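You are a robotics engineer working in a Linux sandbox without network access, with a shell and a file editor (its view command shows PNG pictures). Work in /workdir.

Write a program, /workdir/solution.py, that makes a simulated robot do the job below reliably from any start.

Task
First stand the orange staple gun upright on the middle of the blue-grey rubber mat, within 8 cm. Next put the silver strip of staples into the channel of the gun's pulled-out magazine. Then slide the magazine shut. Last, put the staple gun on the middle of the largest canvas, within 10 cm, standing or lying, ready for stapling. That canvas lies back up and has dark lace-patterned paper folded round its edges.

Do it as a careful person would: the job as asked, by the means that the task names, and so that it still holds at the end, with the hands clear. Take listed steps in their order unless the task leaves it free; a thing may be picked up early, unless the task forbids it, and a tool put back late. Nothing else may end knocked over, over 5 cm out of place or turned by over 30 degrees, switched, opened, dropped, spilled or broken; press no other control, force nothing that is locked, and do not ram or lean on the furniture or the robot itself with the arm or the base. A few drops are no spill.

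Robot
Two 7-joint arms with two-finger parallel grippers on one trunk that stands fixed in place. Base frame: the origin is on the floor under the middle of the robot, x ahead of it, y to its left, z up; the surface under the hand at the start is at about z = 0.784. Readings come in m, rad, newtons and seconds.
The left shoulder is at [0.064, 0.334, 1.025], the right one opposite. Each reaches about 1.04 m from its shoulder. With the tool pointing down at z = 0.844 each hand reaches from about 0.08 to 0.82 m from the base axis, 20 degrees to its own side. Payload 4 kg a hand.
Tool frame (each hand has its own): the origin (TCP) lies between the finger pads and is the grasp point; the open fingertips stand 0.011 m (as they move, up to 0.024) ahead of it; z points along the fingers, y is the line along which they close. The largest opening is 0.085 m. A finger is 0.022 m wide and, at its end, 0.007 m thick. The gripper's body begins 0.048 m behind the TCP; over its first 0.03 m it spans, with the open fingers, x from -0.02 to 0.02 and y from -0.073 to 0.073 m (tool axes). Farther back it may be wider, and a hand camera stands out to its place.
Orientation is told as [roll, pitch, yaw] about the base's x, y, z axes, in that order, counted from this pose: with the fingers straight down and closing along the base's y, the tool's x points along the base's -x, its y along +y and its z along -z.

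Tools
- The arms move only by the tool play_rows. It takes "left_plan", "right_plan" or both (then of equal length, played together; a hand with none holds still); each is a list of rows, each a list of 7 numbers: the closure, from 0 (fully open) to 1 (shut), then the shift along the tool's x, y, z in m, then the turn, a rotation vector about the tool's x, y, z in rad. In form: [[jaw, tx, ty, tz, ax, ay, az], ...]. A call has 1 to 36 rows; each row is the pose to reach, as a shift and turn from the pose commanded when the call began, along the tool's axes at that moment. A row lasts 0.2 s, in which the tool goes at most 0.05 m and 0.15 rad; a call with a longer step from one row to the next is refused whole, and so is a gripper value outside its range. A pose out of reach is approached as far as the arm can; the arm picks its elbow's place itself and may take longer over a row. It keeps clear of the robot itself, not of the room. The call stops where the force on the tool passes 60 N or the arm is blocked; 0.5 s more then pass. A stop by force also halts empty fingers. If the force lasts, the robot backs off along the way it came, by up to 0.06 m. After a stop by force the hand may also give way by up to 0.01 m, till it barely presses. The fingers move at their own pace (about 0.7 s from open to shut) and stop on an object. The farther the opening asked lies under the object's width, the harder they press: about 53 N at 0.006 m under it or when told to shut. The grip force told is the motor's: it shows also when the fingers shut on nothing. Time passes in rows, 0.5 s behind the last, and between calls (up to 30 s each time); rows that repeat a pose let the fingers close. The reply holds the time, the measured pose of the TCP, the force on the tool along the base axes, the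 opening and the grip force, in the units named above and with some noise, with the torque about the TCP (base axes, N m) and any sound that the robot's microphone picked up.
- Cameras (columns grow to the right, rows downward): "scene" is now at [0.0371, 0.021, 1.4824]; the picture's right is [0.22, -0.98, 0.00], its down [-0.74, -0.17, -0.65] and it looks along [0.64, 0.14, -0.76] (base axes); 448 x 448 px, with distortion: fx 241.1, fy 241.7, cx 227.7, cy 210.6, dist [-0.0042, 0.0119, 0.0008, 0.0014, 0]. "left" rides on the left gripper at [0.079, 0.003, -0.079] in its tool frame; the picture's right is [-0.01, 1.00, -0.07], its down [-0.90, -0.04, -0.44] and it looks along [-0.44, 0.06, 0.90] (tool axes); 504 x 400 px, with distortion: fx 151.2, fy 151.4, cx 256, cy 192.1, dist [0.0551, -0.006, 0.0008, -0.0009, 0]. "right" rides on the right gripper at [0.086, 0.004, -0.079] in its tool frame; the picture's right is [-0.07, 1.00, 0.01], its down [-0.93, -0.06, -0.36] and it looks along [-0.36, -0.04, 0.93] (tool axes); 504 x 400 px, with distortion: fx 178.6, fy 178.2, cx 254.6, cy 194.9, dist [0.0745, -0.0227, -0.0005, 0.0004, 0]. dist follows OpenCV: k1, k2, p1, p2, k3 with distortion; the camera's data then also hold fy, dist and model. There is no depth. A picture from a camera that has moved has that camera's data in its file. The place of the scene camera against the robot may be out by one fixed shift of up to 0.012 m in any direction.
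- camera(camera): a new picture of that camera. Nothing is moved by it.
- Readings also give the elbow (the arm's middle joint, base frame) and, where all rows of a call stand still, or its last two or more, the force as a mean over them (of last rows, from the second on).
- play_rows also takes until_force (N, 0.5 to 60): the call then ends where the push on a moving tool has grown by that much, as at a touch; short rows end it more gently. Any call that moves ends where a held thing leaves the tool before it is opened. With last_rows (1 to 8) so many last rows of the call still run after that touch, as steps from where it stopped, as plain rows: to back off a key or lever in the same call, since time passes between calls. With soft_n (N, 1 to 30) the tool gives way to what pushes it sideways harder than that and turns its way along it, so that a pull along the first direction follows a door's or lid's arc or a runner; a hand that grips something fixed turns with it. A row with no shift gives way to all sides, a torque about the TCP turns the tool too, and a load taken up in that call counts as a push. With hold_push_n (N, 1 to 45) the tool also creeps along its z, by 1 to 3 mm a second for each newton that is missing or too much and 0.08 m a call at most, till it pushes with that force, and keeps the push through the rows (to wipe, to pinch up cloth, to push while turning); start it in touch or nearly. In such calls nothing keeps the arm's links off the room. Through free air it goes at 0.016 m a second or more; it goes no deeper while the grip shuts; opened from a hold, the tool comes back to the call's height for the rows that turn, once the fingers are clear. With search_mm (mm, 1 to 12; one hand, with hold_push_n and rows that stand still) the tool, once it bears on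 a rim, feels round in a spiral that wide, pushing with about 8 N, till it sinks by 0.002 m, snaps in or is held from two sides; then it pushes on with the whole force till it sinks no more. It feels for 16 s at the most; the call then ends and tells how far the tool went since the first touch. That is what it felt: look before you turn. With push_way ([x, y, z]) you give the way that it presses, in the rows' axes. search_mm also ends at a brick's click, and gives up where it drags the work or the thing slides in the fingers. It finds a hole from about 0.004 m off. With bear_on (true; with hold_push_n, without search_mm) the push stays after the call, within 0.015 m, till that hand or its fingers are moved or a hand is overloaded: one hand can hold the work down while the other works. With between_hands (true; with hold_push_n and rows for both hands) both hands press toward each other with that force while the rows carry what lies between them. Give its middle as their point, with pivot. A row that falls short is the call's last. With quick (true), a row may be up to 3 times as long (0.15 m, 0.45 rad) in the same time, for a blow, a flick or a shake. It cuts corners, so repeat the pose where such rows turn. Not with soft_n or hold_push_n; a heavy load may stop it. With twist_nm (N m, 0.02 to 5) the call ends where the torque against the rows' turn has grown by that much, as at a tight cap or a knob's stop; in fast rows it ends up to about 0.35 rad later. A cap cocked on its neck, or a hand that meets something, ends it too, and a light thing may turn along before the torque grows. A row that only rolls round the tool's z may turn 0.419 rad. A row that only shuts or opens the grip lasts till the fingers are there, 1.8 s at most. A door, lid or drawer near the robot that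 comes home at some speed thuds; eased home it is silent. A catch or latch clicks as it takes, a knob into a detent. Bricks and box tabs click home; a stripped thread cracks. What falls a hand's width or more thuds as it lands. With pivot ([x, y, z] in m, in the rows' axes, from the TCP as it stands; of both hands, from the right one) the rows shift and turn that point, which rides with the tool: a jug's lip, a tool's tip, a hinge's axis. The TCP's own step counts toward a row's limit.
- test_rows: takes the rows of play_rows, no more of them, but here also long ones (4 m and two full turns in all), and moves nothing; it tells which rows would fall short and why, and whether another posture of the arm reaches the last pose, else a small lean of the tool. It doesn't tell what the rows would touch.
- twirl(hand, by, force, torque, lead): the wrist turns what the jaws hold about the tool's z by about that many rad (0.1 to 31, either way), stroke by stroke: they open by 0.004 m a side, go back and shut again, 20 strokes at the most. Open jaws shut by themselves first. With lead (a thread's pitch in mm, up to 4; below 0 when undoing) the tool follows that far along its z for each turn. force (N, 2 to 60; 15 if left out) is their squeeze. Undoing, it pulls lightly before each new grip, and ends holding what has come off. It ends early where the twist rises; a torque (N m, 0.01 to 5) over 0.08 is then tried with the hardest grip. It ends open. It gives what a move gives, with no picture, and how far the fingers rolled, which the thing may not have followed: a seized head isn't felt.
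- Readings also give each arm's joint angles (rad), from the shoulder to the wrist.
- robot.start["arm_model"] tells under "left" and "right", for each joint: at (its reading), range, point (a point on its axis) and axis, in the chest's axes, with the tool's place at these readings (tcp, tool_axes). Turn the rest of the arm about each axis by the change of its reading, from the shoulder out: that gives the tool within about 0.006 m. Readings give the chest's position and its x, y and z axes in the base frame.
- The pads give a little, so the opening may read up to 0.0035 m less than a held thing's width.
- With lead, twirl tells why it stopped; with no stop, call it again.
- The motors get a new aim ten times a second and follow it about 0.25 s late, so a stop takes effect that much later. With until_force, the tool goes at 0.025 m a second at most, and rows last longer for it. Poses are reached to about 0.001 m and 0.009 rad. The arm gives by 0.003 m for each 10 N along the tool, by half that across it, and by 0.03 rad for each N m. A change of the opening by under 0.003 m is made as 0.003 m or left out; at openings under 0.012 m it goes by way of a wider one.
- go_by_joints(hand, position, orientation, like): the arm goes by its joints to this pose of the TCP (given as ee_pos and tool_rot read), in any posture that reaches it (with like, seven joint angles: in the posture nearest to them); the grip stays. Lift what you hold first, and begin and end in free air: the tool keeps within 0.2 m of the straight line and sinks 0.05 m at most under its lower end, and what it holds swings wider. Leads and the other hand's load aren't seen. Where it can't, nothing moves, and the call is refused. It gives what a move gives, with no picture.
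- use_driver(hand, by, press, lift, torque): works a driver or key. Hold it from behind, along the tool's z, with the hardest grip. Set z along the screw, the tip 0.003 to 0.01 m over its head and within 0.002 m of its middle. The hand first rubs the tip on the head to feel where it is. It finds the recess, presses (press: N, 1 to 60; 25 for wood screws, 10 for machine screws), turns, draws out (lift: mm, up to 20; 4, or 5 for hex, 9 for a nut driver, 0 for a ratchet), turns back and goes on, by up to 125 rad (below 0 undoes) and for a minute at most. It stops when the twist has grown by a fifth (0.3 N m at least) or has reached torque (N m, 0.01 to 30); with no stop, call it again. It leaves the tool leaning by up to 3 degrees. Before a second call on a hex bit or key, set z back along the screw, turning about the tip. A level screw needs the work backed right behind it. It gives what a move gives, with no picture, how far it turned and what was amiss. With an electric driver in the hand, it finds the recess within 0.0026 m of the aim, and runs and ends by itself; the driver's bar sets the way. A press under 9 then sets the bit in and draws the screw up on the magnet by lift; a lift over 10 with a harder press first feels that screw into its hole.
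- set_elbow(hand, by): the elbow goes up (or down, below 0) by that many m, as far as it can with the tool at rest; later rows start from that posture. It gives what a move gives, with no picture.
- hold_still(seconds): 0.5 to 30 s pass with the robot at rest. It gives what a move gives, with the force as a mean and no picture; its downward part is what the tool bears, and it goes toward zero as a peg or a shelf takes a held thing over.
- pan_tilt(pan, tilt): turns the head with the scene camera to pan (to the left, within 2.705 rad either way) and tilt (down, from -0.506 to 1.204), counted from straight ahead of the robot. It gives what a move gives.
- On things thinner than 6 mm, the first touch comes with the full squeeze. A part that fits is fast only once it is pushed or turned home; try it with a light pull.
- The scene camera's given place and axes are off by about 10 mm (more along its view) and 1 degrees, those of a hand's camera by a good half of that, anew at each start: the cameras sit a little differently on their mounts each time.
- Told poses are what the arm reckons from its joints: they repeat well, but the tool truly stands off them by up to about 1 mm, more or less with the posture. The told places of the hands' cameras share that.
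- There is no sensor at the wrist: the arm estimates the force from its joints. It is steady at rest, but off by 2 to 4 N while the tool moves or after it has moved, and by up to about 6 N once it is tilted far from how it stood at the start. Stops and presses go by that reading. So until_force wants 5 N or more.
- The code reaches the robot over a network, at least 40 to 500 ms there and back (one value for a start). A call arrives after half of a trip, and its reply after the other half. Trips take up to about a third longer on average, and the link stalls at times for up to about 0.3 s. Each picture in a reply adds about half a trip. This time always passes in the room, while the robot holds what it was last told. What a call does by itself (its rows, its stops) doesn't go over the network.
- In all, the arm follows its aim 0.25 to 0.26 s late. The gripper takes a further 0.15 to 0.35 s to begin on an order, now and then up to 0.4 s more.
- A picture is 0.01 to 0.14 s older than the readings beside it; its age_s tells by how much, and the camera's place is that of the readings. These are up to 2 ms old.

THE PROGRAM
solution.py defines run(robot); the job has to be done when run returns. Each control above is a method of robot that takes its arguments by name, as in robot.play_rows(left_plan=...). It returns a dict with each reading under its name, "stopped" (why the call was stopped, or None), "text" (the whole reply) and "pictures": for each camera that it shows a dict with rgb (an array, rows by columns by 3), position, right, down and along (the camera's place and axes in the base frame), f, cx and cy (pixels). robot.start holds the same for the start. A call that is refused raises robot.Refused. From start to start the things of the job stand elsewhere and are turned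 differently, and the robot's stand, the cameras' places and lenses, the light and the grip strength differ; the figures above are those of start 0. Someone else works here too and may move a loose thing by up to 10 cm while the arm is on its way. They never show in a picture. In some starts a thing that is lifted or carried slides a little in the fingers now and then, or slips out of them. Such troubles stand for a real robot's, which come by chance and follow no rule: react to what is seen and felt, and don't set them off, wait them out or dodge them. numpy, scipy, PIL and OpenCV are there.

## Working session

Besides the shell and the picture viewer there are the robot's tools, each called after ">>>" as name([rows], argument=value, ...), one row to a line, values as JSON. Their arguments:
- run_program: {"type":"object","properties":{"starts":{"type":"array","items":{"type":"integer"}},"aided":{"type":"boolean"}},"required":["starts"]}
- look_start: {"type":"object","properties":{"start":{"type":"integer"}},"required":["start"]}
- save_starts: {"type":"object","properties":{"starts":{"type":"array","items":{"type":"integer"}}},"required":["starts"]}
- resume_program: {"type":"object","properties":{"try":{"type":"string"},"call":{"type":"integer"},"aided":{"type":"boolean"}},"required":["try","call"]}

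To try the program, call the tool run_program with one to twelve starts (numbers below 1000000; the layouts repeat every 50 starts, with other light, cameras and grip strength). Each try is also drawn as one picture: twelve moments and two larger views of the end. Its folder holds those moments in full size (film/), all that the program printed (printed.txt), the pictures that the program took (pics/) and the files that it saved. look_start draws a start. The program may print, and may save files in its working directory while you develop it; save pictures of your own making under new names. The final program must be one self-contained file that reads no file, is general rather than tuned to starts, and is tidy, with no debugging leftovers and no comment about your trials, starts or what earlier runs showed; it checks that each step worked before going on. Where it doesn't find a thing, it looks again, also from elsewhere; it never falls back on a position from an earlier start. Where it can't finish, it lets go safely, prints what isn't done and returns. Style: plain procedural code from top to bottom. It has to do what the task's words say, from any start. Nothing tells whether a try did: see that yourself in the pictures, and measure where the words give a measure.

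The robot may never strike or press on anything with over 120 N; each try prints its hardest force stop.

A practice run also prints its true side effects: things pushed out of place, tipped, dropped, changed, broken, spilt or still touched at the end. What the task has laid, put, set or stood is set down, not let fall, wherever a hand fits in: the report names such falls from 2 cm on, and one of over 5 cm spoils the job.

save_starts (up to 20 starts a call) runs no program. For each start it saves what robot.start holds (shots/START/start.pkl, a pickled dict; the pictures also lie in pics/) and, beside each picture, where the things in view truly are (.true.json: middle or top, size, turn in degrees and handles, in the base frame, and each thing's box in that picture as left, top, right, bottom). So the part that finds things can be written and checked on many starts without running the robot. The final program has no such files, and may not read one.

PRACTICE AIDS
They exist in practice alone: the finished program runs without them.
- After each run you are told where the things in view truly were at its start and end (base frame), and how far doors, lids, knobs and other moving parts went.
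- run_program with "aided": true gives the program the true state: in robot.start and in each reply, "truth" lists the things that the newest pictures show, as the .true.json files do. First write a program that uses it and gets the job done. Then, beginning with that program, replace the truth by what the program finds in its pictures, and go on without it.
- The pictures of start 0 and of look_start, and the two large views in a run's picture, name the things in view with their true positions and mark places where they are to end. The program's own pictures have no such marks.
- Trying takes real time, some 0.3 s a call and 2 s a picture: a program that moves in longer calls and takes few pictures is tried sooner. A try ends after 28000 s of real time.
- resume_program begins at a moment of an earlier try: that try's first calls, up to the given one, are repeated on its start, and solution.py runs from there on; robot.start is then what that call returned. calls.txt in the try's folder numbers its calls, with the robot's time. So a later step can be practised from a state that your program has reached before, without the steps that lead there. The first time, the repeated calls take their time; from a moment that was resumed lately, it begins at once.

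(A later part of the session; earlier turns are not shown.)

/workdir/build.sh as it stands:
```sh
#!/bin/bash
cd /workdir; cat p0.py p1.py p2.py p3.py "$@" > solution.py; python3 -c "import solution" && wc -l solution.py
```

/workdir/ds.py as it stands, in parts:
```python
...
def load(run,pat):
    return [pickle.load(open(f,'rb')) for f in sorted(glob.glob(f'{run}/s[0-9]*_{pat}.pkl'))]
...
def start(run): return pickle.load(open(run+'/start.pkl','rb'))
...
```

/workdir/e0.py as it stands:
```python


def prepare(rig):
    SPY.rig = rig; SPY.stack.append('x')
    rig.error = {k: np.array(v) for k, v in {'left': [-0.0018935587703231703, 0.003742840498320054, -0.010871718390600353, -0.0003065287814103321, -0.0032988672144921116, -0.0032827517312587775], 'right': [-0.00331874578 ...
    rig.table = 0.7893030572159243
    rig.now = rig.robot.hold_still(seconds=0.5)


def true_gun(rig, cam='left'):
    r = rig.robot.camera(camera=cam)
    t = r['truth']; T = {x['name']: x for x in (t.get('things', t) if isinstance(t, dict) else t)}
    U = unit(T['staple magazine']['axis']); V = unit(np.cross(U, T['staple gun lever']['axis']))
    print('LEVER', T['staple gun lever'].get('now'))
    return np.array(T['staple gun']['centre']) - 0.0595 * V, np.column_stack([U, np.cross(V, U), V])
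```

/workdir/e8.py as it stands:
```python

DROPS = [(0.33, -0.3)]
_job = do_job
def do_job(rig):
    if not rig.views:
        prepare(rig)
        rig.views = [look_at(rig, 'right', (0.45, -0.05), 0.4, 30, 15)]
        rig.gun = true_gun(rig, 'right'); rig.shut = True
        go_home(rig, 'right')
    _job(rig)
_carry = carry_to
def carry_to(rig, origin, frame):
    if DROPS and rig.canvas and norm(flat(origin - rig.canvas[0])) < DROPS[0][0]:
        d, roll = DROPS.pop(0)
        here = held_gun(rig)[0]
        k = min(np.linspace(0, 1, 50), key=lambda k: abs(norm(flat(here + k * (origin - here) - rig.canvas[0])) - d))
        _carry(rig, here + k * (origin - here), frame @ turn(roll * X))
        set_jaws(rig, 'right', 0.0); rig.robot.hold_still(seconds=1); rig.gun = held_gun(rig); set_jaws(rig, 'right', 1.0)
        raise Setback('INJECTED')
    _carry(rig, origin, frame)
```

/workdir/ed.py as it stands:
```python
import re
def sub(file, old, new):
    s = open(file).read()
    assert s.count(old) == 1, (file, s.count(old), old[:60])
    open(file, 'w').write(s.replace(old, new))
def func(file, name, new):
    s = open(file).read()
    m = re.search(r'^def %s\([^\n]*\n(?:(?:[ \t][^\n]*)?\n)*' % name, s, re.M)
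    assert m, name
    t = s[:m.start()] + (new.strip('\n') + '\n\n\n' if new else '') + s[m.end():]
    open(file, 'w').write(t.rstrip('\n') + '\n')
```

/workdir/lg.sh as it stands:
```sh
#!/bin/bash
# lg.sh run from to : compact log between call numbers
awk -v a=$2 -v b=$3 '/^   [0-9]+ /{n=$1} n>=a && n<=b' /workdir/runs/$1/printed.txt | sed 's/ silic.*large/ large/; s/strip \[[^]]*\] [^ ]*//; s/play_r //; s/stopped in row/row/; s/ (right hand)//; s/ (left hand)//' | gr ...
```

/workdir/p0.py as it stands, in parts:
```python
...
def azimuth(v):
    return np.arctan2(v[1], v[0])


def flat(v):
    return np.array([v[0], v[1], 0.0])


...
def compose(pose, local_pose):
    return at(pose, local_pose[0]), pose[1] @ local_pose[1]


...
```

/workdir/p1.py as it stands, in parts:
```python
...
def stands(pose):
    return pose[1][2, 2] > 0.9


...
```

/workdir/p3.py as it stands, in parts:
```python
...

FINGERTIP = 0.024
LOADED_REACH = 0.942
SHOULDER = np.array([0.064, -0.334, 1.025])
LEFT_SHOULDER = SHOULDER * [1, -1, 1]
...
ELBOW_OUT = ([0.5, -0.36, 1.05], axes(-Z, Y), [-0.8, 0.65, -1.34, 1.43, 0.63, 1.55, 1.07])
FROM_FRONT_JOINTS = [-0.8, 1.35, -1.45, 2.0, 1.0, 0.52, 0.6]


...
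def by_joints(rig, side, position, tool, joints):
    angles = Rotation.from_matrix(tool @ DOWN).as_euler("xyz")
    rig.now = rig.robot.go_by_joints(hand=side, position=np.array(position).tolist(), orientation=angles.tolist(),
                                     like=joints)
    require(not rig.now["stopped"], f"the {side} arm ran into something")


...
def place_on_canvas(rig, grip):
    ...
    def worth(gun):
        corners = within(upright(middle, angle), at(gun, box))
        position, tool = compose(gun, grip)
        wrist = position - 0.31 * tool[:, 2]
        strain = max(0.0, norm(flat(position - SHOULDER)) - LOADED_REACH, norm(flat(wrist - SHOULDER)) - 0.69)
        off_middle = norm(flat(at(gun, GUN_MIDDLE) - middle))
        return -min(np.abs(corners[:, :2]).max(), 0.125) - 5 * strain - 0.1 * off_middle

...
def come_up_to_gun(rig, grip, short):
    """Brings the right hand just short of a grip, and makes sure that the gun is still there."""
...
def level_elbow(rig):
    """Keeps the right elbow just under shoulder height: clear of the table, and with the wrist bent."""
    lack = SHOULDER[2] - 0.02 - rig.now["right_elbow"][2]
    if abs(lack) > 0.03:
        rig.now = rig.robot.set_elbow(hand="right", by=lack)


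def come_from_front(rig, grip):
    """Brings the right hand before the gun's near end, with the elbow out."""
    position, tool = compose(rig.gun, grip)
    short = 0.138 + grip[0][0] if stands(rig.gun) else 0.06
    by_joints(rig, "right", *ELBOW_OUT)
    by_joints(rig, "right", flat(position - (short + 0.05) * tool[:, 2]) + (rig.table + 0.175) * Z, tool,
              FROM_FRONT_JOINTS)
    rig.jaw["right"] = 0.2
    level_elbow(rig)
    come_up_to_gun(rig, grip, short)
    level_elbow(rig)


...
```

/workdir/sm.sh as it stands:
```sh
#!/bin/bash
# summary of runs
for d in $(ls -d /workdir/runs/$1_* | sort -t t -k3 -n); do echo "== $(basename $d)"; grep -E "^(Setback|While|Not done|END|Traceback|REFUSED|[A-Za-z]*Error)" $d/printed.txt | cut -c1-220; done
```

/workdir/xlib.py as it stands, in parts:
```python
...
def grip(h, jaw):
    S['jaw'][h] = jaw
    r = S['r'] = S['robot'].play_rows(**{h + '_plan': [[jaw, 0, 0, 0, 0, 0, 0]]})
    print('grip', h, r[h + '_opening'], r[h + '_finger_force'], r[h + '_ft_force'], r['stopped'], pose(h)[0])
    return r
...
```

```bash
cd /workdir && ./sm.sh 040; ./lg.sh 040_start5 40 100 190 | grep -v "find_rectangle" | head -70
```

```text
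== 040_start5
Setback while putting the gun on the canvas: INJECTED
Setback while putting the gun on the canvas: the right hand fell short
Setback while putting the gun on the canvas: the right hand fell short
Setback while putting the gun on the canvas: the right hand lost its hold
Setback while putting the gun on the canvas: the right hand fell short
Setback while putting the gun on the canvas: the right hand fell short
Setback while putting the gun on the canvas: the right hand fell short
Setback while putting the gun on the canvas: the right hand fell short
Not done: putting the gun on the canvas
END t 857.9 calls 257
   40 pic right TRUE ([ 0.666  -0.002   0.7885] rpy[ 0.   0.  54.7]) large [0.982, 0.049, 0.798] 93.0/0
> put_gun_on_canvas/find_flat_thing ([0.978  0.052  0.8033] 0.0349) 1.4s
   41 R t378 [0.4504, -0.1348, 1.0625] F[-0.2, 1.1, -1.9] o0.0853/0 q[-0.3   0.21 -0.68  1.69 -0.15  1.06  0.92] el1.44   
   43 pic right TRUE ([ 0.666  -0.002   0.7885] rpy[ 0.   0.  54.7]) large [0.982, 0.049, 0.798] 93.0/0
> find_gun/search_gun (([ 0.6658 -0.0025  0.7918] rpy[-0.6 -0.2 54.4]) 0.8864) 0.4s
> put_gun_on_canvas/follow ([0.978  0.052  0.8033] 0.0349) 0.7s
> put_gun_on_canvas/place_on_canvas ([0.958  0.022  0.7893] rpy[ 0.   0.  42.9]) 0.3s
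   44 go_by_ R t384 [0.4997, -0.3602, 1.0499] F[0.4, 2.3, -0.4] o0.0853/0 q[-0.8   0.63 -1.3   1.43  0.6   1.52  1.09] el1.37   
   45 go_by_ R t390 [0.561, -0.1446, 0.964] F[1.6, 3.1, -1.6] o0.0853/0 q[-0.92  1.07 -1.25  2.19  0.46 -0.22  0.78] el1.23   
   46 set_el R t395 [0.5614, -0.1451, 0.9641] F[0.6, 2.8, -2.3] o0.0853/0 q[-0.92  1.6  -1.77  2.19 -1.14 -0.64  2.6 ] el1.02   
   47 R t396 [0.5896, -0.1071, 0.9659] F[1.6, 2.8, -2.4] o0.0684/0 q[-0.79  1.6  -1.77  2.11 -1.08 -0.68  2.55] el1.02   
   49 pic right TRUE ([ 0.666  -0.002   0.7885] rpy[ 0.   0.  54.7]) large [0.982, 0.049, 0.798] 93.0/0
> come_up_to_gun/fit_resting_gun (([ 0.6662 -0.0041  0.7917] rpy[-0.5 -0.1 54.3]) 0.8630) 0.0s
   50 R t403 [0.6525, -0.0211, 0.9229] F[0.9, 1.2, 0.0] o0.0684/0 q[-0.54  1.7  -1.72  1.89 -0.9  -0.68  2.52] el0.98 10  
   51 R t405 [0.6521, -0.021, 0.9228] F[0.3, 1.1, -0.7] o0.0209/19 q[-0.53  1.7  -1.72  1.89 -0.89 -0.69  2.5 ] el0.98   
   52 R t406 [0.652, -0.0209, 0.9524] F[1.7, 2.0, -7.1] o0.0209/20 q[-0.53  1.63 -1.74  1.89 -0.96 -0.7   2.5 ] el1.00   
   53 R t407 [0.6535, -0.023, 0.9757] F[1.1, 3.2, -5.1] o0.0209/20 q[-0.53  1.59 -1.77  1.87 -1.03 -0.69  2.52] el1.02   
   54 R t409 [0.7553, -0.0118, 0.9753] F[0.6, 2.5, -6.3] o0.0209/20 q[-0.42  1.56 -1.73  1.54 -1.15 -0.6   2.69] el1.03   
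   55 R t411 [0.8541, -0.0014, 0.9768] F[1.8, 2.5, -7.0] o0.0209/19 q[-0.26  1.56 -1.73  1.17 -1.35 -0.54  2.96] el1.04   
   56 set_el R t412 [0.8542, -0.0011, 0.9767] F[2.1, 1.9, -7.1] o0.0209/20 q[-0.25  1.62 -1.85  1.17 -1.27 -0.62  3.  ] el1.01   
   57 R t414 [0.8828, 0.0014, 0.9764] F[2.0, 3.4, -5.8] o0.0209/20 q[-0.22  1.5  -1.63  1.04 -1.51 -0.47  3.05] el1.06   
Setback while putting the gun on the canvas: the right hand fell short
   58 R t416 [0.8546, -0.0016, 0.9763] F[1.2, 3.1, -6.6] o0.0209/20 q[-0.27  1.49 -1.6   1.16 -1.47 -0.45  2.96] el1.07   
   59 R t417 [0.7548, -0.0118, 0.9746] F[1.8, 3.2, -5.5] o0.0209/20 q[-0.43  1.47 -1.6   1.55 -1.16 -0.48  2.57] el1.07   
   60 R t419 [0.6542, -0.0234, 0.9765] F[0.5, 2.8, -5.7] o0.0209/20 q[-0.55  1.49 -1.66  1.86 -1.03 -0.57  2.44] el1.07   
   61 R t420 [0.6521, -0.0198, 0.9516] F[0.3, 2.1, -4.3] o0.0209/20 q[-0.55  1.55 -1.64  1.88 -0.92 -0.59  2.38] el1.04   
   62 R t423 [0.6522, -0.0203, 0.9354] F[1.1, 2.7, -4.7] o0.0209/19 q[-0.55  1.59 -1.63  1.89 -0.87 -0.59  2.37] el1.02 7 row 9: the force on the tool changed by as muc 
   63 R t424 [0.6517, -0.0206, 0.9351] F[0.3, 2.8, -4.7] o0.0209/20 q[-0.55  1.58 -1.62  1.89 -0.86 -0.58  2.36] el1.02 7 row 3: the force on the tool changed by as muc 
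   64 R t426 [0.6517, -0.0206, 0.9352] F[0.3, 2.7, -1.8] o0.0464/0 q[-0.55  1.57 -1.62  1.89 -0.87 -0.58  2.36] el1.03   
   65 R t427 [0.6191, -0.0655, 0.9577] F[1.9, 3.4, -2.2] o0.0464/0 q[-0.68  1.51 -1.64  2.01 -0.93 -0.57  2.35] el1.06   
   66 R t429 [0.6193, -0.0662, 0.9978] F[1.6, 2.4, -1.3] o0.0464/0 q[-0.69  1.41 -1.68  1.99 -1.07 -0.55  2.38] el1.10   
   67 go_by_ R t436 [0.4996, -0.3601, 1.0499] F[-0.1, 1.8, -1.4] o0.0464/0 q[-0.79  0.63 -1.3   1.43  0.6   1.53  1.1 ] el1.37   
   68 go_by_ R t440 [0.4204, -0.3406, 1.0202] F[-0.5, 0.0, -1.2] o0.0464/0 q[-0.04  0.16 -0.01  1.77  0.    1.21  0.03] el1.44   
   69 R t443 [0.6235, -0.0549, 1.0546] F[1.1, 1.0, -1.0] o0.0853/0 q[ 0.46  0.39 -0.1   1.52  0.32  0.67 -0.47] el1.41   
   71 pic right TRUE ([ 0.666  -0.002   0.7885] rpy[ 0.   0.  54.4]) large [0.982, 0.049, 0.798] 93.0/0
   72 R t447 [0.7867, 0.0025, 1.0203] F[0.6, 2.0, 0.4] o0.0853/0 q[ 0.43  0.84 -0.12  0.84  0.27  0.88 -0.33] el1.31   
   74 pic right TRUE ([ 0.666  -0.002   0.7885] rpy[ 0.   0.  54.4]) large [0.982, 0.049, 0.798] 93.0/0
> put_gun_on_canvas/find_flat_thing ([0.978  0.052  0.8033] 0.0349) 1.3s
   75 R t452 [0.4736, -0.1239, 1.0616] F[1.0, 2.2, -1.5] o0.0853/0 q[-0.26  0.28 -0.7   1.61 -0.09  1.07  0.86] el1.43   
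   77 pic right TRUE ([ 0.666  -0.002   0.7885] rpy[ 0.   0.  54.4]) large [0.982, 0.049, 0.798] 93.0/0
> find_gun/search_gun (([ 0.6658 -0.0026  0.7913] rpy[-0.5  0.1 54. ]) 0.8781) 0.4s
> put_gun_on_canvas/follow ([0.978  0.052  0.8033] 0.0349) 0.7s
> put_gun_on_canvas/place_on_canvas ([0.958  0.022  0.7893] rpy[ 0.   0.  42.9]) 0.3s
   78 go_by_ R t459 [0.4997, -0.3601, 1.0495] F[0.0, 1.0, -0.4] o0.0853/0 q[-0.79  0.63 -1.3   1.43  0.6   1.53  1.09] el1.37   
   79 go_by_ R t465 [0.5611, -0.1438, 0.964] F[0.5, 2.3, -2.4] o0.0853/0 q[-0.9   1.05 -1.24  2.2   0.45 -0.24  0.77] el1.24   
   80 set_el R t470 [0.5608, -0.1432, 0.9644] F[0.5, 2.7, -0.9] o0.0853/0 q[-0.91  1.62 -1.78  2.2  -1.12 -0.68  2.57] el1.01   
   81 R t471 [0.5883, -0.1064, 0.9657] F[1.1, 3.0, -1.4] o0.0684/0 q[-0.78  1.62 -1.78  2.12 -1.06 -0.71  2.52] el1.01   
   83 pic right TRUE ([ 0.666  -0.002   0.7885] rpy[ 0.   0.  54.4]) large [0.982, 0.049, 0.798] 93.0/0
> come_up_to_gun/fit_resting_gun (([ 0.6654 -0.004   0.7911] rpy[-0.4  0.1 53.8]) 0.8701) 0.0s
   84 R t478 [0.6526, -0.0211, 0.9224] F[1.1, 2.2, -1.4] o0.0684/0 q[-0.53  1.71 -1.72  1.89 -0.88 -0.7   2.5 ] el0.97 10  
   85 R t480 [0.6524, -0.0212, 0.9227] F[0.9, 2.5, -1.0] o0.0209/20 q[-0.53  1.7  -1.72  1.9  -0.88 -0.7   2.5 ] el0.97   
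   86 R t481 [0.6521, -0.0208, 0.9525] F[1.1, 1.7, -6.1] o0.0209/19 q[-0.52  1.64 -1.75  1.89 -0.95 -0.71  2.5 ] el1.00   
   87 R t482 [0.6524, -0.0219, 0.9743] F[1.9, 3.2, -6.0] o0.0209/20 q[-0.53  1.6  -1.78  1.88 -1.   -0.71  2.51] el1.02   
   88 R t484 [0.7537, -0.0118, 0.976] F[0.0, 2.7, -6.6] o0.0209/20 q[-0.42  1.57 -1.74  1.55 -1.13 -0.62  2.68] el1.03   
   89 R t486 [0.8554, -0.0017, 0.9751] F[-0.9, 1.9, -4.4] o0.0209/20 q[-0.26  1.56 -1.74  1.16 -1.36 -0.55  2.98] el1.03   
   90 R t487 [0.8834, 0.0009, 0.9751] F[1.9, 2.3, -6.0] o0.0209/20 q[-0.22  1.5  -1.62  1.03 -1.52 -0.46  3.06] el1.06   
Setback while putting the gun on the canvas: the right hand fell short
   91 R t488 [0.855, -0.0018, 0.9751] F[0.8, 3.3, -6.3] o0.0209/20 q[-0.27  1.48 -1.59  1.16 -1.47 -0.44  2.94] el1.07   
   92 R t490 [0.7544, -0.0126, 0.9765] F[0.8, 1.9, -6.9] o0.0209/20 q[-0.43  1.45 -1.59  1.55 -1.17 -0.48  2.57] el1.08   
   93 R t492 [0.652, -0.0218, 0.9742] F[1.4, 4.1, -4.9] o0.0209/20 q[-0.55  1.5  -1.67  1.88 -0.98 -0.6   2.38] el1.06   
   94 R t493 [0.6525, -0.0208, 0.9517] F[1.1, 2.2, -5.2] o0.0209/20 q[-0.55  1.54 -1.63  1.88 -0.92 -0.58  2.38] el1.05   
   95 R t496 [0.6524, -0.0201, 0.9227] F[0.5, 2.8, -3.0] o0.0209/20 q[-0.55  1.61 -1.61  1.89 -0.83 -0.58  2.37] el1.02 7 row 13: the force on the tool changed by as mu 
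   96 R t497 [0.6523, -0.0206, 0.9229] F[0.4, 2.9, -3.0] o0.0209/20 q[-0.55  1.6  -1.6   1.89 -0.83 -0.57  2.36] el1.02 7 row 3: the force on the tool changed by as muc 
   97 R t499 [0.6523, -0.0206, 0.923] F[1.3, 2.8, -0.7] o0.0464/0 q[-0.55  1.6  -1.6   1.89 -0.83 -0.57  2.36] el1.02   
   98 R t500 [0.619, -0.0655, 0.9455] F[1.6, 2.5, -2.2] o0.0464/0 q[-0.68  1.53 -1.62  2.02 -0.9  -0.57  2.35] el1.05   
   99 R t502 [0.6194, -0.0657, 0.9991] F[0.0, 2.0, -0.6] o0.0464/0 q[-0.69  1.4  -1.67  1.99 -1.07 -0.55  2.39] el1.10   
   100 go_by_ R t508 [0.5, -0.36, 1.0502] F[0.6, 1.0, -1.1] o0.0464/0 q[-0.79  0.63 -1.3   1.43  0.6   1.53  1.09] el1.37   
```

```bash
cd /workdir && python3 -c "
import pickle
s=pickle.load(open('runs/028_start5/start.pkl','rb'))
m=s['arm_model']['right']
print(m.keys() if isinstance(m,dict) else type(m))
for k,v in m.items(): print(k,v)
"; sed -n 1,60p xkin.py; grep -n "lost its hold" -B8 -A3 runs/040_start5/printed.txt | cut -c1-200
```

```text
dict_keys(['at', 'range', 'point', 'axis', 'slides', 'tcp', 'tool_axes'])
at [-0.64298, 0.54838, -1.35839, 1.3905, 0.53651, 1.61513, 2.48762]
range [[-3.05433, 3.05433], [-2.19911, 2.19911], [-3.05433, 3.05433], [0.03491, 2.53073], [-3.05433, 3.05433], [-2.04204, 2.04204], [-3.05433, 3.05433]]
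point [[0.06, -0.33, -0.1284], [0.0568, -0.3343, 0.0], [0.1407, -0.4052, 0.1795], [0.225, -0.4667, 0.3623], [0.3869, -0.3358, 0.3749], [0.4708, -0.2713, 0.3797], [0.4709, -0.2713, 0.2122]]
axis [[0.0, 0.0, 1.0], [0.5996, 0.8003, 0.0], [-0.4172, 0.3126, -0.8534], [-0.5412, 0.6689, 0.5096], [-0.7931, -0.6074, -0.045], [-0.608, 0.794, -0.0011], [-0.0012, 0.0005, 1.0]]
slides [False, False, False, False, False, False, False]
tcp [0.4711, -0.2713, 0.0702]
tool_axes [[-1.0, 0.0004, -0.0012], [0.0004, 1.0, -0.0005], [0.0012, -0.0005, -1.0]]
def rot(axis, a):
    x, y, z = axis
    K = np.array([[0, -z, y], [z, 0, -x], [-y, x, 0]])
    return np.eye(3) + np.sin(a) * K + (1 - np.cos(a)) * K @ K
def load_arms(start):
    c = np.array(start['chest position']); S['arm'] = {}
    for h, m in start['arm_model'].items():
        S['arm'][h] = dict(at=np.array(m['at']), lim=np.array(m['range']), pt=np.array(m['point']) + c,
            ax=np.array([unit(a) for a in m['axis']]), tcp=np.array(m['tcp']) + c, R=np.array(m['tool_axes']).T)
def fk(h, q):
    m = S['arm'][h]; R = np.eye(3); t = np.zeros(3); P = []; A = []
    for i in range(7):
        p = R @ m['pt'][i] + t; P.append(p); A.append(R @ m['ax'][i])
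        R = R @ rot(m['ax'][i], q[i] - m['at'][i]); t = p - R @ m['pt'][i]
    return R @ m['tcp'] + t, R @ m['R'], np.array(P), np.array(A)
def ik(h, p, R, q0, it=60):
    lim = S['arm'][h]['lim']; q = np.array(q0, float)
    for _ in range(it):
        t, Q, P, A = fk(h, q)
        e = np.r_[p - t, 0.3 * cv2.Rodrigues(R @ Q.T)[0].ravel()]
        if np.linalg.norm(e) < 2e-4: return q
        J = np.vstack([np.cross(A, t - P).T, 0.3 * A.T])
        d = J.T @ np.linalg.solve(J @ J.T + 1e-4 * np.eye(6), e)
        q = np.clip(q + d * min(1, 0.5 / np.abs(d).max()), lim[:, 0], lim[:, 1])
    return None
def byj(h, p, R, like=None):
    kw = {} if like is None else dict(like=[float(x) for x in like])
    r = S['r'] = S['robot'].go_by_joints(hand=h, position=[float(x) for x in p], orientation=[float(x) for x in Rot.from_matrix(R @ DOWN).as_euler('xyz')], **kw)
    print('byj', r['time_s'], pose(h)[0] - p, like, r[h + '_joint angles'], r['stopped'], r[h + '_elbow'], r[h + '_ft_force'], r[h + '_wrist_torque'])
def tell(pic=False):
    T = things(shot('scene') if pic else S['r'])
    g, m, l = T.get('staple gun', {}), T.get('staple magazine', {}), T.get('staple gun lever', {})
    print('    gun', g.get('centre'), g.get('tilt'), 'U', m.get('axis'), 'W', l.get('axis'), 'mag', m.get('now'), [x for x in S['r']['text'].split('\n') if 'heard' in x])
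    return T
156-   114 play_r R t544 [0.5882, -0.1077, 0.9656] F[1.2, 2.8, -0.3] o0.0684/0 q[-0.79  1.61 -1.78  2.12 -1.05 -0.7   2.52] el1.01   
157-   116 pic right TRUE ([ 0.666  -0.002   0.7885] rpy[ 0.   0.  54.7]) silic [0.397, -0.047, 0.792] 103.0/0 large [0.982, 0.049, 0.798] 93.0/0
158-> come_up_to_gun/fit_resting_gun (([ 0.6653 -0.0031  0.7911] rpy[-0.5  0.1 55.1]) 0.9004) 0.0s
159-> put_gun_on_canvas/come_up_to_gun None 0.1s
160-   117 play_r R t551 [0.6516, -0.0195, 0.9217] F[0.5, 1.6, -1.9] o0.0684/0 q[-0.52  1.71 -1.72  1.9  -0.87 -0.7   2.49] el0.97 10  
161-   118 play_r R t552 [0.6515, -0.0198, 0.9217] F[0.6, 1.2, -1.8] o0.0209/20 q[-0.53  1.71 -1.72  1.9  -0.87 -0.7   2.49] el0.97   
162-   119 play_r R t554 [0.6514, -0.0194, 0.9521] F[1.2, 2.4, -6.8] o0.0209/20 q[-0.52  1.64 -1.75  1.89 -0.94 -0.71  2.48] el1.00   
163-   120 play_r R t555 [0.6528, -0.0213, 0.9762] F[0.9, 3.0, -1.4] o0.0000/16 q[-0.53  1.59 -1.77  1.87 -1.04 -0.68  2.53] el1.02  stopped in row 1 (right hand): the held thing left the tool; the co
164:Setback while putting the gun on the canvas: the right hand lost its hold
165-> x/let_go None 0.0s
166-   121 play_r R t556 [0.6529, -0.0215, 0.9941] F[1.4, 2.9, -1.4] o0.0000/17 q[-0.54  1.54 -1.77  1.86 -1.08 -0.67  2.53] el1.04  stopped in row 1 (right hand): the held thing left the tool; the co
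167-   122 go_by_ R t563 [0.5005, -0.3603, 1.0503] F[-0.9, 0.7, -2.1] o0.0000/16 q[-0.79  0.63 -1.3   1.43  0.6   1.53  1.1 ] el1.37   
```

```bash
cd /workdir && python3 - <<'E'
from ed import *
sub('p3.py','FROM_FRONT_JOINTS = [-0.8, 1.35, -1.45, 2.0, 1.0, 0.52, 0.6]\n','')
sub('p3.py','FINGERTIP = 0.024\n','FINGERTIP = 0.024\nUPPER_ARM, FOREARM, HAND = 0.42, 0.314, 0.31\n')
sub('p3.py','wrist = position - 0.31 * tool[:, 2]','wrist = position - HAND * tool[:, 2]')
func('p3.py','come_from_front','''def elbow_out_posture(position, tool):
    """The posture for a pose of the right hand in which the elbow points outward, at shoulder height."""
    wrist = position - HAND * tool[:, 2] - SHOULDER
    inward = np.arccos(np.clip((wrist @ wrist + FOREARM ** 2 - UPPER_ARM ** 2) / (2 * FOREARM * norm(wrist)), -1, 1))
    twist = float(np.arctan2(0.5, np.sin(azimuth(tool[:, 2]) - azimuth(wrist) - inward)))
    return position, tool, [-0.8, 1.55, -1.7, 2.0, twist, 0.8, 1.55 - twist]


def come_from_front(rig, grip):
    """Brings the right hand before the gun's near end, with the elbow out."""
    position, tool = compose(rig.gun, grip)
    short = 0.138 + grip[0][0] if stands(rig.gun) else 0.06
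    before = flat(position - (short + 0.05) * tool[:, 2]) + (rig.table + 0.175) * Z
    for posture in (ELBOW_OUT, elbow_out_posture(before, tool)):
        by_joints(rig, "right", *posture)
    rig.jaw["right"] = 0.2
    level_elbow(rig)
    come_up_to_gun(rig, grip, short)
    level_elbow(rig)
''')
E
./build.sh dbg.py e0.py e8.py
```

```text
1340 solution.py
```

>>> resume_program(try="028_start5", call=175, aided=true)

```text
start 5: the program ran to its end; ended at 440 s after 68 calls; force stops 0; side effects: none; picture: runs/041_start5/film.png
truly, at the start (base frame, m): staple gun middle [0.54, -0.257, 0.804], turned 163.0 degrees; iron rest top [0.397, -0.047, 0.795], turned 103.0 degrees; strip of staples middle [0.466, 0.155, 0.793], turned 171.0 degrees; staple channel top [0.488, -0.11, 0.807], turned 163.0 degrees; staple magazine middle [0.493, -0.093, 0.807], slid to 0.0949 (shut 0.0, open 0.095); large canvas middle [0.982, 0.049, 0.798], turned 93.0 degrees; staple gun lever middle [0.617, -0.254, 0.802], turned to -0.0 degrees (shut 0.0, open 27.0); silicone iron rest middle [0.397, -0.047, 0.792], turned 103.0 degrees
truly, at the end (base frame, m): staple gun middle [0.96, 0.023, 0.85], turned -47.0 degrees; iron rest top [0.397, -0.047, 0.795], turned 103.0 degrees; staple channel top [0.997, 0.058, 0.794], turned -47.0 degrees; staple magazine middle [1.01, 0.069, 0.798], slid to 0.0 (shut 0.0, open 0.095); large canvas middle [0.982, 0.049, 0.798], turned 93.0 degrees; staple box middle [0.61, 0.555, 0.799], turned -112.0 degrees; staple lifter middle [0.664, 0.456, 0.8], turned -10.0 degrees; silicone iron rest middle [0.397, -0.047, 0.792], turned 103.0 degrees; pine offcut middle [0.581, 0.712, 0.799], turned -26.0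 degrees
truly, parts that move: staple magazine slides from 0 (shut) to 95 (open) mm: 94.9 at the start, 0 to 94.9 on the way, 0 at the end; staple gun lever turns from 0 (shut) to 27 (open) degrees: -0 at the start, -0 to -0 on the way, -0 at the end
```

```bash
cd /workdir && ./sm.sh 041; ./lg.sh 041_start5 16 70 150 | grep -v "find_rectangle" | head -70
```

```text
== 041_start5
Setback while putting the gun on the canvas: INJECTED
END t 439.5 calls 68
   16 go_by_ R t326 [0.4998, -0.3598, 1.05] F[0.2, 2.1, -2.1] o0.0853/0 q[-0.79  0.62 -1.3   1.43  0.6   1.52  1.09] el1.37   
   17 go_by_ R t329 [0.398, -0.242, 0.9642] F[-0.4, 1.5, -2.6] o0.0853/0 q[-1.29  1.38 -1.52  1.99  0.23  0.91  1.44] el1.11   
   18 set_el R t330 [0.3981, -0.2415, 0.9643] F[-0.2, 1.7, -2.9] o0.0853/0 q[-1.26  1.62 -1.77  1.99  0.57  1.03  1.07] el1.01   
   19 R t332 [0.3965, -0.1956, 0.9681] F[-0.6, 1.2, -2.1] o0.0684/0 q[-1.18  1.58 -1.74  2.06  0.59  0.88  1.  ] el1.03   
   21 pic right TRUE ([ 0.393  -0.065   0.7945] rpy[ 0.   0.  91.7]) large [0.982, 0.049, 0.798] 93.0/0
> come_up_to_gun/fit_resting_gun (([ 0.3918 -0.0662  0.7948] rpy[-0.4 -0.2 92.5]) 0.9371) 0.0s
   22 R t339 [0.392, -0.0885, 0.9254] F[0.9, 1.9, -0.9] o0.0684/0 q[-0.93  1.53 -1.54  2.18  0.78  0.48  0.86] el1.05 10  
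   23 R t341 [0.3921, -0.0887, 0.9256] F[1.1, 2.2, -0.7] o0.0209/20 q[-0.93  1.53 -1.54  2.18  0.78  0.48  0.86] el1.05   
   24 R t342 [0.392, -0.0885, 0.9556] F[-0.4, 3.4, -6.3] o0.0209/20 q[-0.93  1.48 -1.61  2.17  0.72  0.5   0.83] el1.07   
   25 set_el R t344 [0.392, -0.0883, 0.9555] F[0.0, 2.2, -5.7] o0.0209/19 q[-0.91  1.62 -1.75  2.17  0.98  0.65  0.58] el1.01   
   26 R t344 [0.3924, -0.0884, 0.9762] F[-0.4, 1.6, -5.9] o0.0209/20 q[-0.9   1.6  -1.8   2.15  0.94  0.68  0.56] el1.02   
   27 R t347 [0.5848, -0.0564, 0.9743] F[0.2, 3.0, -5.5] o0.0209/20 q[-0.71  1.51 -1.67  1.8   1.08  0.52  0.43] el1.06   
   28 set_el R t348 [0.5844, -0.0562, 0.9743] F[-0.8, 2.5, -4.3] o0.0209/20 q[-0.68  1.64 -1.82  1.8   1.28  0.68  0.31] el1.00   
   29 R t350 [0.6135, -0.0219, 0.9691] F[1.8, 2.9, -5.1] o0.0209/20 q[-0.53  1.6  -1.75  2.05  2.36  0.82 -0.59] el1.02   
   30 R t352 [0.6141, -0.0226, 0.9692] F[1.0, 3.4, -1.5] o0.0853/0 q[-0.54  1.6  -1.75  2.05  2.36  0.81 -0.59] el1.02   
   32 R t355 [0.6141, -0.0226, 0.9692] F[1.1, 3.4, -1.5] o0.0000/16 q[-0.54  1.6  -1.75  2.05  2.36  0.81 -0.59] el1.02   
Setback while putting the gun on the canvas: INJECTED
   33 R t356 [0.6143, -0.0226, 0.9998] F[1.9, 2.4, -1.9] o0.0000/16 q[-0.54  1.52 -1.78  2.03  2.27  0.81 -0.58] el1.05   
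   34 go_by_ R t363 [0.4999, -0.3591, 1.0503] F[0.1, 0.0, -1.7] o0.0000/17 q[-0.79  0.63 -1.3   1.43  0.6   1.53  1.09] el1.37   
   35 go_by_ R t368 [0.4203, -0.3401, 1.0201] F[-0.9, -0.3, 0.0] o0.0000/16 q[-0.04  0.16 -0.    1.78 -0.    1.21  0.03] el1.44   
   36 R t371 [0.6245, -0.0558, 1.0538] F[1.2, 1.9, -1.1] o0.0850/0 q[ 0.46  0.39 -0.1   1.52  0.32  0.66 -0.47] el1.41   
   38 pic right TRUE ([ 0.663  -0.003   0.7885] rpy[ 0.   0.  56.5]) large [0.982, 0.049, 0.798] 93.0/0
   39 R t375 [0.7865, 0.0012, 1.0196] F[0.0, 2.2, -0.9] o0.0850/0 q[ 0.43  0.84 -0.12  0.83  0.27  0.89 -0.32] el1.30   
   41 pic right TRUE ([ 0.663  -0.003   0.7885] rpy[ 0.   0.  56.5]) large [0.982, 0.049, 0.798] 93.0/0
> put_gun_on_canvas/find_flat_thing ([0.978  0.052  0.8033] 0.0349) 1.4s
   42 R t380 [0.4496, -0.1342, 1.0609] F[-0.2, 0.6, -0.9] o0.0850/0 q[-0.31  0.21 -0.7   1.7  -0.15  1.05  0.92] el1.44   
   44 pic right TRUE ([ 0.663  -0.003   0.7885] rpy[ 0.   0.  56.5]) large [0.982, 0.049, 0.798] 93.0/0
> find_gun/search_gun (([ 0.6626 -0.0031  0.7913] rpy[-0.6 -0.  56. ]) 0.8819) 0.4s
> put_gun_on_canvas/follow ([0.978  0.052  0.8033] 0.0349) 0.7s
> put_gun_on_canvas/place_on_canvas ([0.958  0.022  0.7893] rpy[ 0.   0.  42.9]) 0.3s
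   45 go_by_ R t386 [0.5003, -0.3597, 1.0495] F[-1.1, 1.1, -0.8] o0.0850/0 q[-0.79  0.63 -1.3   1.43  0.6   1.52  1.1 ] el1.37   
   46 go_by_ R t391 [0.5623, -0.1473, 0.9642] F[1.5, 3.7, -1.6] o0.0850/0 q[-0.93  1.6  -1.77  2.16  1.92  0.62 -0.44] el1.02   
   47 R t392 [0.589, -0.1088, 0.9656] F[0.9, 1.6, -2.5] o0.0680/0 q[-0.81  1.6  -1.76  2.09  2.    0.64 -0.52] el1.02   
   49 pic right TRUE ([ 0.663  -0.003   0.7885] rpy[ 0.   0.  56.5]) large [0.982, 0.049, 0.798] 93.0/0
> come_up_to_gun/fit_resting_gun (([ 0.6623 -0.0032  0.7905] rpy[-0.6  0.1 57.2]) 0.8531) 0.0s
   50 R t399 [0.6492, -0.0212, 0.9213] F[1.9, 2.1, -1.4] o0.0680/0 q[-0.55  1.7  -1.71  1.88  2.2   0.64 -0.57] el0.98 10  
   51 R t401 [0.6494, -0.0216, 0.9215] F[1.5, 1.8, -1.5] o0.0209/19 q[-0.55  1.7  -1.71  1.88  2.2   0.64 -0.57] el0.98   
   52 R t403 [0.6495, -0.0201, 0.9513] F[0.9, 1.2, -5.1] o0.0209/20 q[-0.54  1.64 -1.74  1.87  2.12  0.67 -0.57] el1.00   
   53 R t404 [0.6504, -0.0221, 0.9756] F[0.1, 2.5, -4.9] o0.0209/20 q[-0.55  1.58 -1.76  1.85  2.02  0.64 -0.52] el1.03   
   54 R t405 [0.7519, -0.0116, 0.9743] F[0.6, 2.7, -5.8] o0.0209/20 q[-0.43  1.56 -1.72  1.53  1.89  0.56 -0.35] el1.04   
   55 set_el R t406 [0.7519, -0.0117, 0.9738] F[1.2, 1.9, -6.3] o0.0209/20 q[-0.41  1.64 -1.83  1.53  1.93  0.67 -0.3 ] el1.00   
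   56 R t409 [0.8544, -0.0035, 0.9763] F[0.9, 2.3, -5.7] o0.0209/20 q[-0.25  1.61 -1.85  1.15  1.8   0.62 -0.08] el1.01   
   57 R t410 [0.9424, 0.0066, 0.9746] F[1.4, 1.9, -6.8] o0.0209/20 q[-0.04  1.59 -1.93  0.69  1.66  0.61  0.22] el1.02   
   58 R t415 [0.9425, 0.0072, 0.9287] F[1.3, 2.7, -3.8] o0.0209/20 q[-0.05  1.66 -1.92  0.72  1.68  0.55  0.23] el0.99 7 row 20: the force on the tool
   59 R t417 [0.9422, 0.0073, 0.9286] F[1.8, 2.2, -2.6] o0.0209/20 q[-0.06  1.66 -1.9   0.72  1.67  0.54  0.23] el0.99 7 row 4: the force on the tool 
   60 R t419 [0.9424, 0.0084, 0.9277] F[1.7, 3.3, -0.7] o0.0511/0 q[-0.05  1.66 -1.9   0.71  1.67  0.54  0.23] el0.99   
   61 R t420 [0.9012, -0.03, 0.9502] F[0.9, 3.1, -0.8] o0.0511/0 q[-0.22  1.64 -1.83  1.02  1.82  0.57 -0.04] el1.00   
   62 R t422 [0.9012, -0.0296, 0.9997] F[0.5, 3.2, -2.3] o0.0511/0 q[-0.21  1.56 -1.84  0.98  1.74  0.62 -0.02] el1.04   
   63 go_by_ R t426 [0.5001, -0.3601, 1.05] F[0.4, 1.2, -2.0] o0.0511/0 q[-0.79  0.63 -1.3   1.43  0.6   1.53  1.09] el1.37   
   64 go_by_ R t430 [0.4197, -0.3403, 1.0199] F[-0.9, 1.2, -0.4] o0.0511/0 q[-0.04  0.16 -0.01  1.78  0.    1.21  0.03] el1.44   
   65 R t433 [0.7426, -0.1589, 1.0201] F[-0.5, 1.8, -2.3] o0.0853/0 q[-0.14  0.86 -0.4   0.84 -0.26  1.22  1.2 ] el1.30   
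   67 pic right TRUE ([0.96   0.023  0.7905] rpy[ 0.   0.  42.6]) large [0.982, 0.049, 0.798] 93.0/0
> find_gun/search_gun (([0.9577 0.021  0.794 ] rpy[ 0.2  0.2 42.4]) 0.9028) 0.4s
> put_gun_on_canvas/follow ([0.978  0.052  0.8033] 0.0349) 0.6s
   68 go_by_ R t440 [0.4197, -0.3402, 1.0199] F[1.3, 0.6, -0.1] o0.0853/0 q[-0.02  0.16  0.01  1.78 -0.01  1.21  0.04] el1.44   
END t 439.5 calls 68
                                                                                                                                                      
```

```bash
cd /workdir && ls runs | tail -4 && grep -n "elbow_out_posture" p3.py && head -3 e8.py
```

```text
038_start900018
039_start5
040_start5
041_start5
428:def elbow_out_posture(position, tool):
441:    for posture in (ELBOW_OUT, elbow_out_posture(before, tool)):

DROPS = [(0.33, -0.3)]
_job = do_job
```

```bash
cd /workdir && sed -i 's/^DROPS = .*/DROPS = [(0.27, -0.6)]/' e8.py && ./build.sh dbg.py e0.py e8.py
```

```text
1340 solution.py
```

>>> resume_program(try="028_start5", call=175, aided=true)

```text
start 5: the program ran to its end; ended at 447 s after 70 calls; force stops 0; side effects: none; picture: runs/042_start5/film.png
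truly, at the start (base frame, m): staple gun middle [0.54, -0.257, 0.804], turned 163.0 degrees; iron rest top [0.397, -0.047, 0.795], turned 103.0 degrees; strip of staples middle [0.466, 0.155, 0.793], turned 171.0 degrees; staple channel top [0.488, -0.11, 0.807], turned 163.0 degrees; staple magazine middle [0.493, -0.093, 0.807], slid to 0.0949 (shut 0.0, open 0.095); large canvas middle [0.982, 0.049, 0.798], turned 93.0 degrees; staple gun lever middle [0.617, -0.254, 0.802], turned to -0.0 degrees (shut 0.0, open 27.0); silicone iron rest middle [0.397, -0.047, 0.792], turned 103.0 degrees
truly, at the end (base frame, m): staple gun middle [0.938, 0.031, 0.813], turned 30.0 degrees; iron rest top [0.397, -0.047, 0.795], turned 103.0 degrees; staple channel top [1.0, -0.012, 0.81], turned 30.0 degrees; staple magazine middle [1.016, -0.003, 0.808], slid to 0.0 (shut 0.0, open 0.095); large canvas middle [0.981, 0.049, 0.798], turned 93.0 degrees; staple box middle [0.61, 0.555, 0.799], turned -112.0 degrees; staple lifter middle [0.664, 0.456, 0.8], turned -10.0 degrees; silicone iron rest middle [0.397, -0.047, 0.792], turned 103.0 degrees; pine offcut middle [0.581, 0.712, 0.799], turned -26.0 degrees
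truly, parts that move: staple magazine slides from 0 (shut) to 95 (open) mm: 94.9 at the start, 0 to 94.9 on the way, 0 at the end; staple gun lever turns from 0 (shut) to 27 (open) degrees: -0 at the start, -0 to -0 on the way, -0 at the end
```

```bash
cd /workdir && ./sm.sh 042; ./lg.sh 042_start5 40 80 150 | grep -v "find_rectangle" | head -45
```

```text
== 042_start5
Setback while putting the gun on the canvas: INJECTED
END t 447.1 calls 70
   40 pic right TRUE ([0.7117 0.0057 0.8034] rpy[-90.4   0.   48.7]) large [0.982, 0.049, 0.798] 93.0/0
   41 R t378 [0.786, 0.0019, 1.0186] F[1.7, 1.9, 0.0] o0.0850/0 q[ 0.43  0.84 -0.12  0.83  0.28  0.89 -0.34] el1.31   
   43 pic right TRUE ([0.7117 0.0057 0.8034] rpy[-90.4   0.   48.7]) large [0.982, 0.049, 0.798] 93.0/0
> put_gun_on_canvas/find_flat_thing ([0.978  0.052  0.8033] 0.0349) 1.2s
   44 R t383 [0.4935, 0.0028, 1.0186] F[1.3, 0.4, -0.8] o0.0850/0 q[ 1.06  0.34  0.2   1.73  0.59  0.75 -1.25] el1.42   
   46 pic right TRUE ([0.7117 0.0057 0.8034] rpy[-90.4   0.   48.7]) large [0.982, 0.049, 0.798] 93.0/0
> find_gun/search_gun (([0.7101 0.0056 0.8037] rpy[-87.6  -0.4  48.2]) 0.9437) 0.3s
> put_gun_on_canvas/follow ([0.978  0.052  0.8033] 0.0349) 0.6s
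> put_gun_on_canvas/place_on_canvas ([ 0.9513 -0.026   0.8033] rpy[-90.    0.   12.9]) 0.3s
   47 go_by_ R t393 [0.5006, -0.3597, 1.0496] F[0.1, 0.9, -1.8] o0.0850/0 q[-0.78  0.62 -1.28  1.43  0.6   1.52  1.1 ] el1.37   
   48 go_by_ R t399 [0.6294, -0.0542, 0.9645] F[1.0, 2.2, -1.3] o0.0850/0 q[-0.54  1.3  -1.66  1.86  1.81  0.79 -0.74] el1.15   
   49 set_el R t401 [0.6292, -0.054, 0.9634] F[1.7, 1.8, -0.3] o0.0850/0 q[-0.43  1.63 -2.04  1.86  1.96  1.24 -0.58] el1.00   
   50 R t403 [0.6538, -0.0258, 0.8547] F[-0.6, 0.6, -0.7] o0.0680/0 q[-0.39  1.83 -1.9   1.82  2.17  1.13 -0.55] el0.93   
   52 pic right TRUE ([0.7117 0.0057 0.8034] rpy[-90.4   0.   48.7]) large [0.982, 0.049, 0.798] 93.0/0
> come_up_to_gun/fit_resting_gun (([0.7104 0.0053 0.8084] rpy[-92.9   1.2  47.9]) 0.9380) 0.0s
   53 set_el R t406 [0.6538, -0.0259, 0.8544] F[0.4, 1.3, -1.4] o0.0680/0 q[-0.43  1.66 -1.7   1.82  2.12  0.93 -0.68] el0.99   
   54 R t409 [0.6855, 0.0128, 0.8197] F[0.1, 1.7, -1.4] o0.0680/0 q[-0.33  1.71 -1.66  1.66  2.17  0.86 -0.66] el0.97 10  
   55 R t411 [0.6852, 0.0126, 0.82] F[-0.5, 1.5, -1.1] o0.0468/20 q[-0.33  1.71 -1.65  1.67  2.17  0.87 -0.66] el0.97   
   56 R t412 [0.6851, 0.0129, 0.8498] F[0.3, 1.4, -6.9] o0.0468/19 q[-0.32  1.66 -1.69  1.66  2.11  0.9  -0.65] el0.99   
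   57 R t413 [0.6844, 0.0121, 0.8701] F[1.8, 3.4, -5.5] o0.0468/20 q[-0.32  1.61 -1.7   1.68  2.1   0.92 -0.66] el1.01   
   58 R t415 [0.7721, 0.0062, 0.8712] F[1.0, 2.3, -6.3] o0.0468/20 q[-0.21  1.59 -1.69  1.44  2.18  0.96 -0.76] el1.02   
   59 R t416 [0.8573, 0.0011, 0.8699] F[-0.3, 0.6, -5.2] o0.0468/20 q[-0.06  1.59 -1.7   1.12  2.26  0.97 -0.82] el1.02   
   60 R t418 [0.9355, -0.0068, 0.8695] F[0.5, 2.6, -4.8] o0.0468/19 q[ 0.14  1.57 -1.7   0.67  2.24  0.91 -0.75] el1.03   
   61 R t422 [0.9352, -0.007, 0.8296] F[1.3, 1.7, -1.6] o0.0461/18 q[ 0.13  1.63 -1.68  0.68  2.29  0.86 -0.8 ] el1.01 7 row 18: the force on the tool
   62 R t424 [0.9354, -0.0072, 0.8295] F[-0.3, 3.0, -1.9] o0.0461/18 q[ 0.13  1.63 -1.66  0.68  2.28  0.86 -0.8 ] el1.01 7 row 4: the force on the too
   63 R t426 [0.9354, -0.0071, 0.8297] F[0.8, 2.7, -2.6] o0.0626/0 q[ 0.13  1.63 -1.66  0.68  2.28  0.86 -0.8 ] el1.01   
   64 R t428 [0.8896, -0.0191, 0.8657] F[3.8, 2.7, -1.2] o0.0626/0 q[ 0.02  1.57 -1.65  0.98  2.33  1.02 -0.96] el1.03   
   65 R t430 [0.8888, -0.0183, 1.0001] F[0.5, 2.3, -0.8] o0.0626/0 q[ 0.06  1.39 -1.74  0.86  2.15  1.13 -0.78] el1.11   
   66 go_by_ R t436 [0.4199, -0.34, 1.0206] F[0.1, 1.1, -0.8] o0.0626/0 q[-0.04  0.16 -0.    1.78  0.    1.21  0.03] el1.44   
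   67 R t441 [0.7446, 0.0301, 1.0188] F[0.7, 0.8, -0.9] o0.0853/0 q[ 0.64  0.83  0.06  0.86  0.36  0.97 -0.74] el1.31   
   69 pic right TRUE ([ 0.9519 -0.0268  0.8148] rpy[-91.7   5.2  13.3]) large [0.981, 0.049, 0.798] 93.0/0
> find_gun/search_gun (([ 0.9518 -0.0269  0.811 ] rpy[-88.8   3.5  12.9]) 0.9215) 0.4s
> put_gun_on_canvas/follow ([0.978  0.052  0.8033] 0.0349) 0.7s
   70 go_by_ R t447 [0.4203, -0.3394, 1.0196] F[-0.6, 1.1, -0.5] o0.0853/0 q[-0.01  0.16  0.02  1.77 -0.    1.21  0.03] el1.44   
END t 447.1 calls 70
                                                                                                                                                      
```

```bash
cd /workdir && sed -i 's/^DROPS = .*/DROPS = [(0.13, 0.6)]/' e8.py && ./build.sh dbg.py e0.py e8.py
```

```text
1340 solution.py
```

>>> resume_program(try="028_start5", call=175, aided=true)

```text
start 5: the program ran to its end; ended at 447 s after 78 calls; force stops 0; side effects: none; picture: runs/043_start5/film.png
truly, at the start (base frame, m): staple gun middle [0.54, -0.257, 0.804], turned 163.0 degrees; iron rest top [0.397, -0.047, 0.795], turned 103.0 degrees; strip of staples middle [0.466, 0.155, 0.793], turned 171.0 degrees; staple channel top [0.488, -0.11, 0.807], turned 163.0 degrees; staple magazine middle [0.493, -0.093, 0.807], slid to 0.0949 (shut 0.0, open 0.095); large canvas middle [0.982, 0.049, 0.798], turned 93.0 degrees; staple gun lever middle [0.617, -0.254, 0.802], turned to -0.0 degrees (shut 0.0, open 27.0); silicone iron rest middle [0.397, -0.047, 0.792], turned 103.0 degrees
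truly, at the end (base frame, m): staple gun middle [0.938, 0.031, 0.813], turned -170.0 degrees; iron rest top [0.397, -0.047, 0.795], turned 103.0 degrees; staple channel top [0.957, 0.105, 0.81], turned -170.0 degrees; staple magazine middle [0.974, 0.109, 0.808], slid to 0.0 (shut 0.0, open 0.095); large canvas middle [0.981, 0.049, 0.798], turned 92.0 degrees; staple box middle [0.61, 0.555, 0.799], turned -112.0 degrees; staple lifter middle [0.664, 0.456, 0.8], turned -10.0 degrees; silicone iron rest middle [0.397, -0.047, 0.792], turned 103.0 degrees; pine offcut middle [0.581, 0.712, 0.799], turned -26.0 degrees
truly, parts that move: staple magazine slides from 0 (shut) to 95 (open) mm: 94.9 at the start, 0 to 94.9 on the way, 0 at the end; staple gun lever turns from 0 (shut) to 27 (open) degrees: -0 at the start, -0 to -0 on the way, -0 at the end
```

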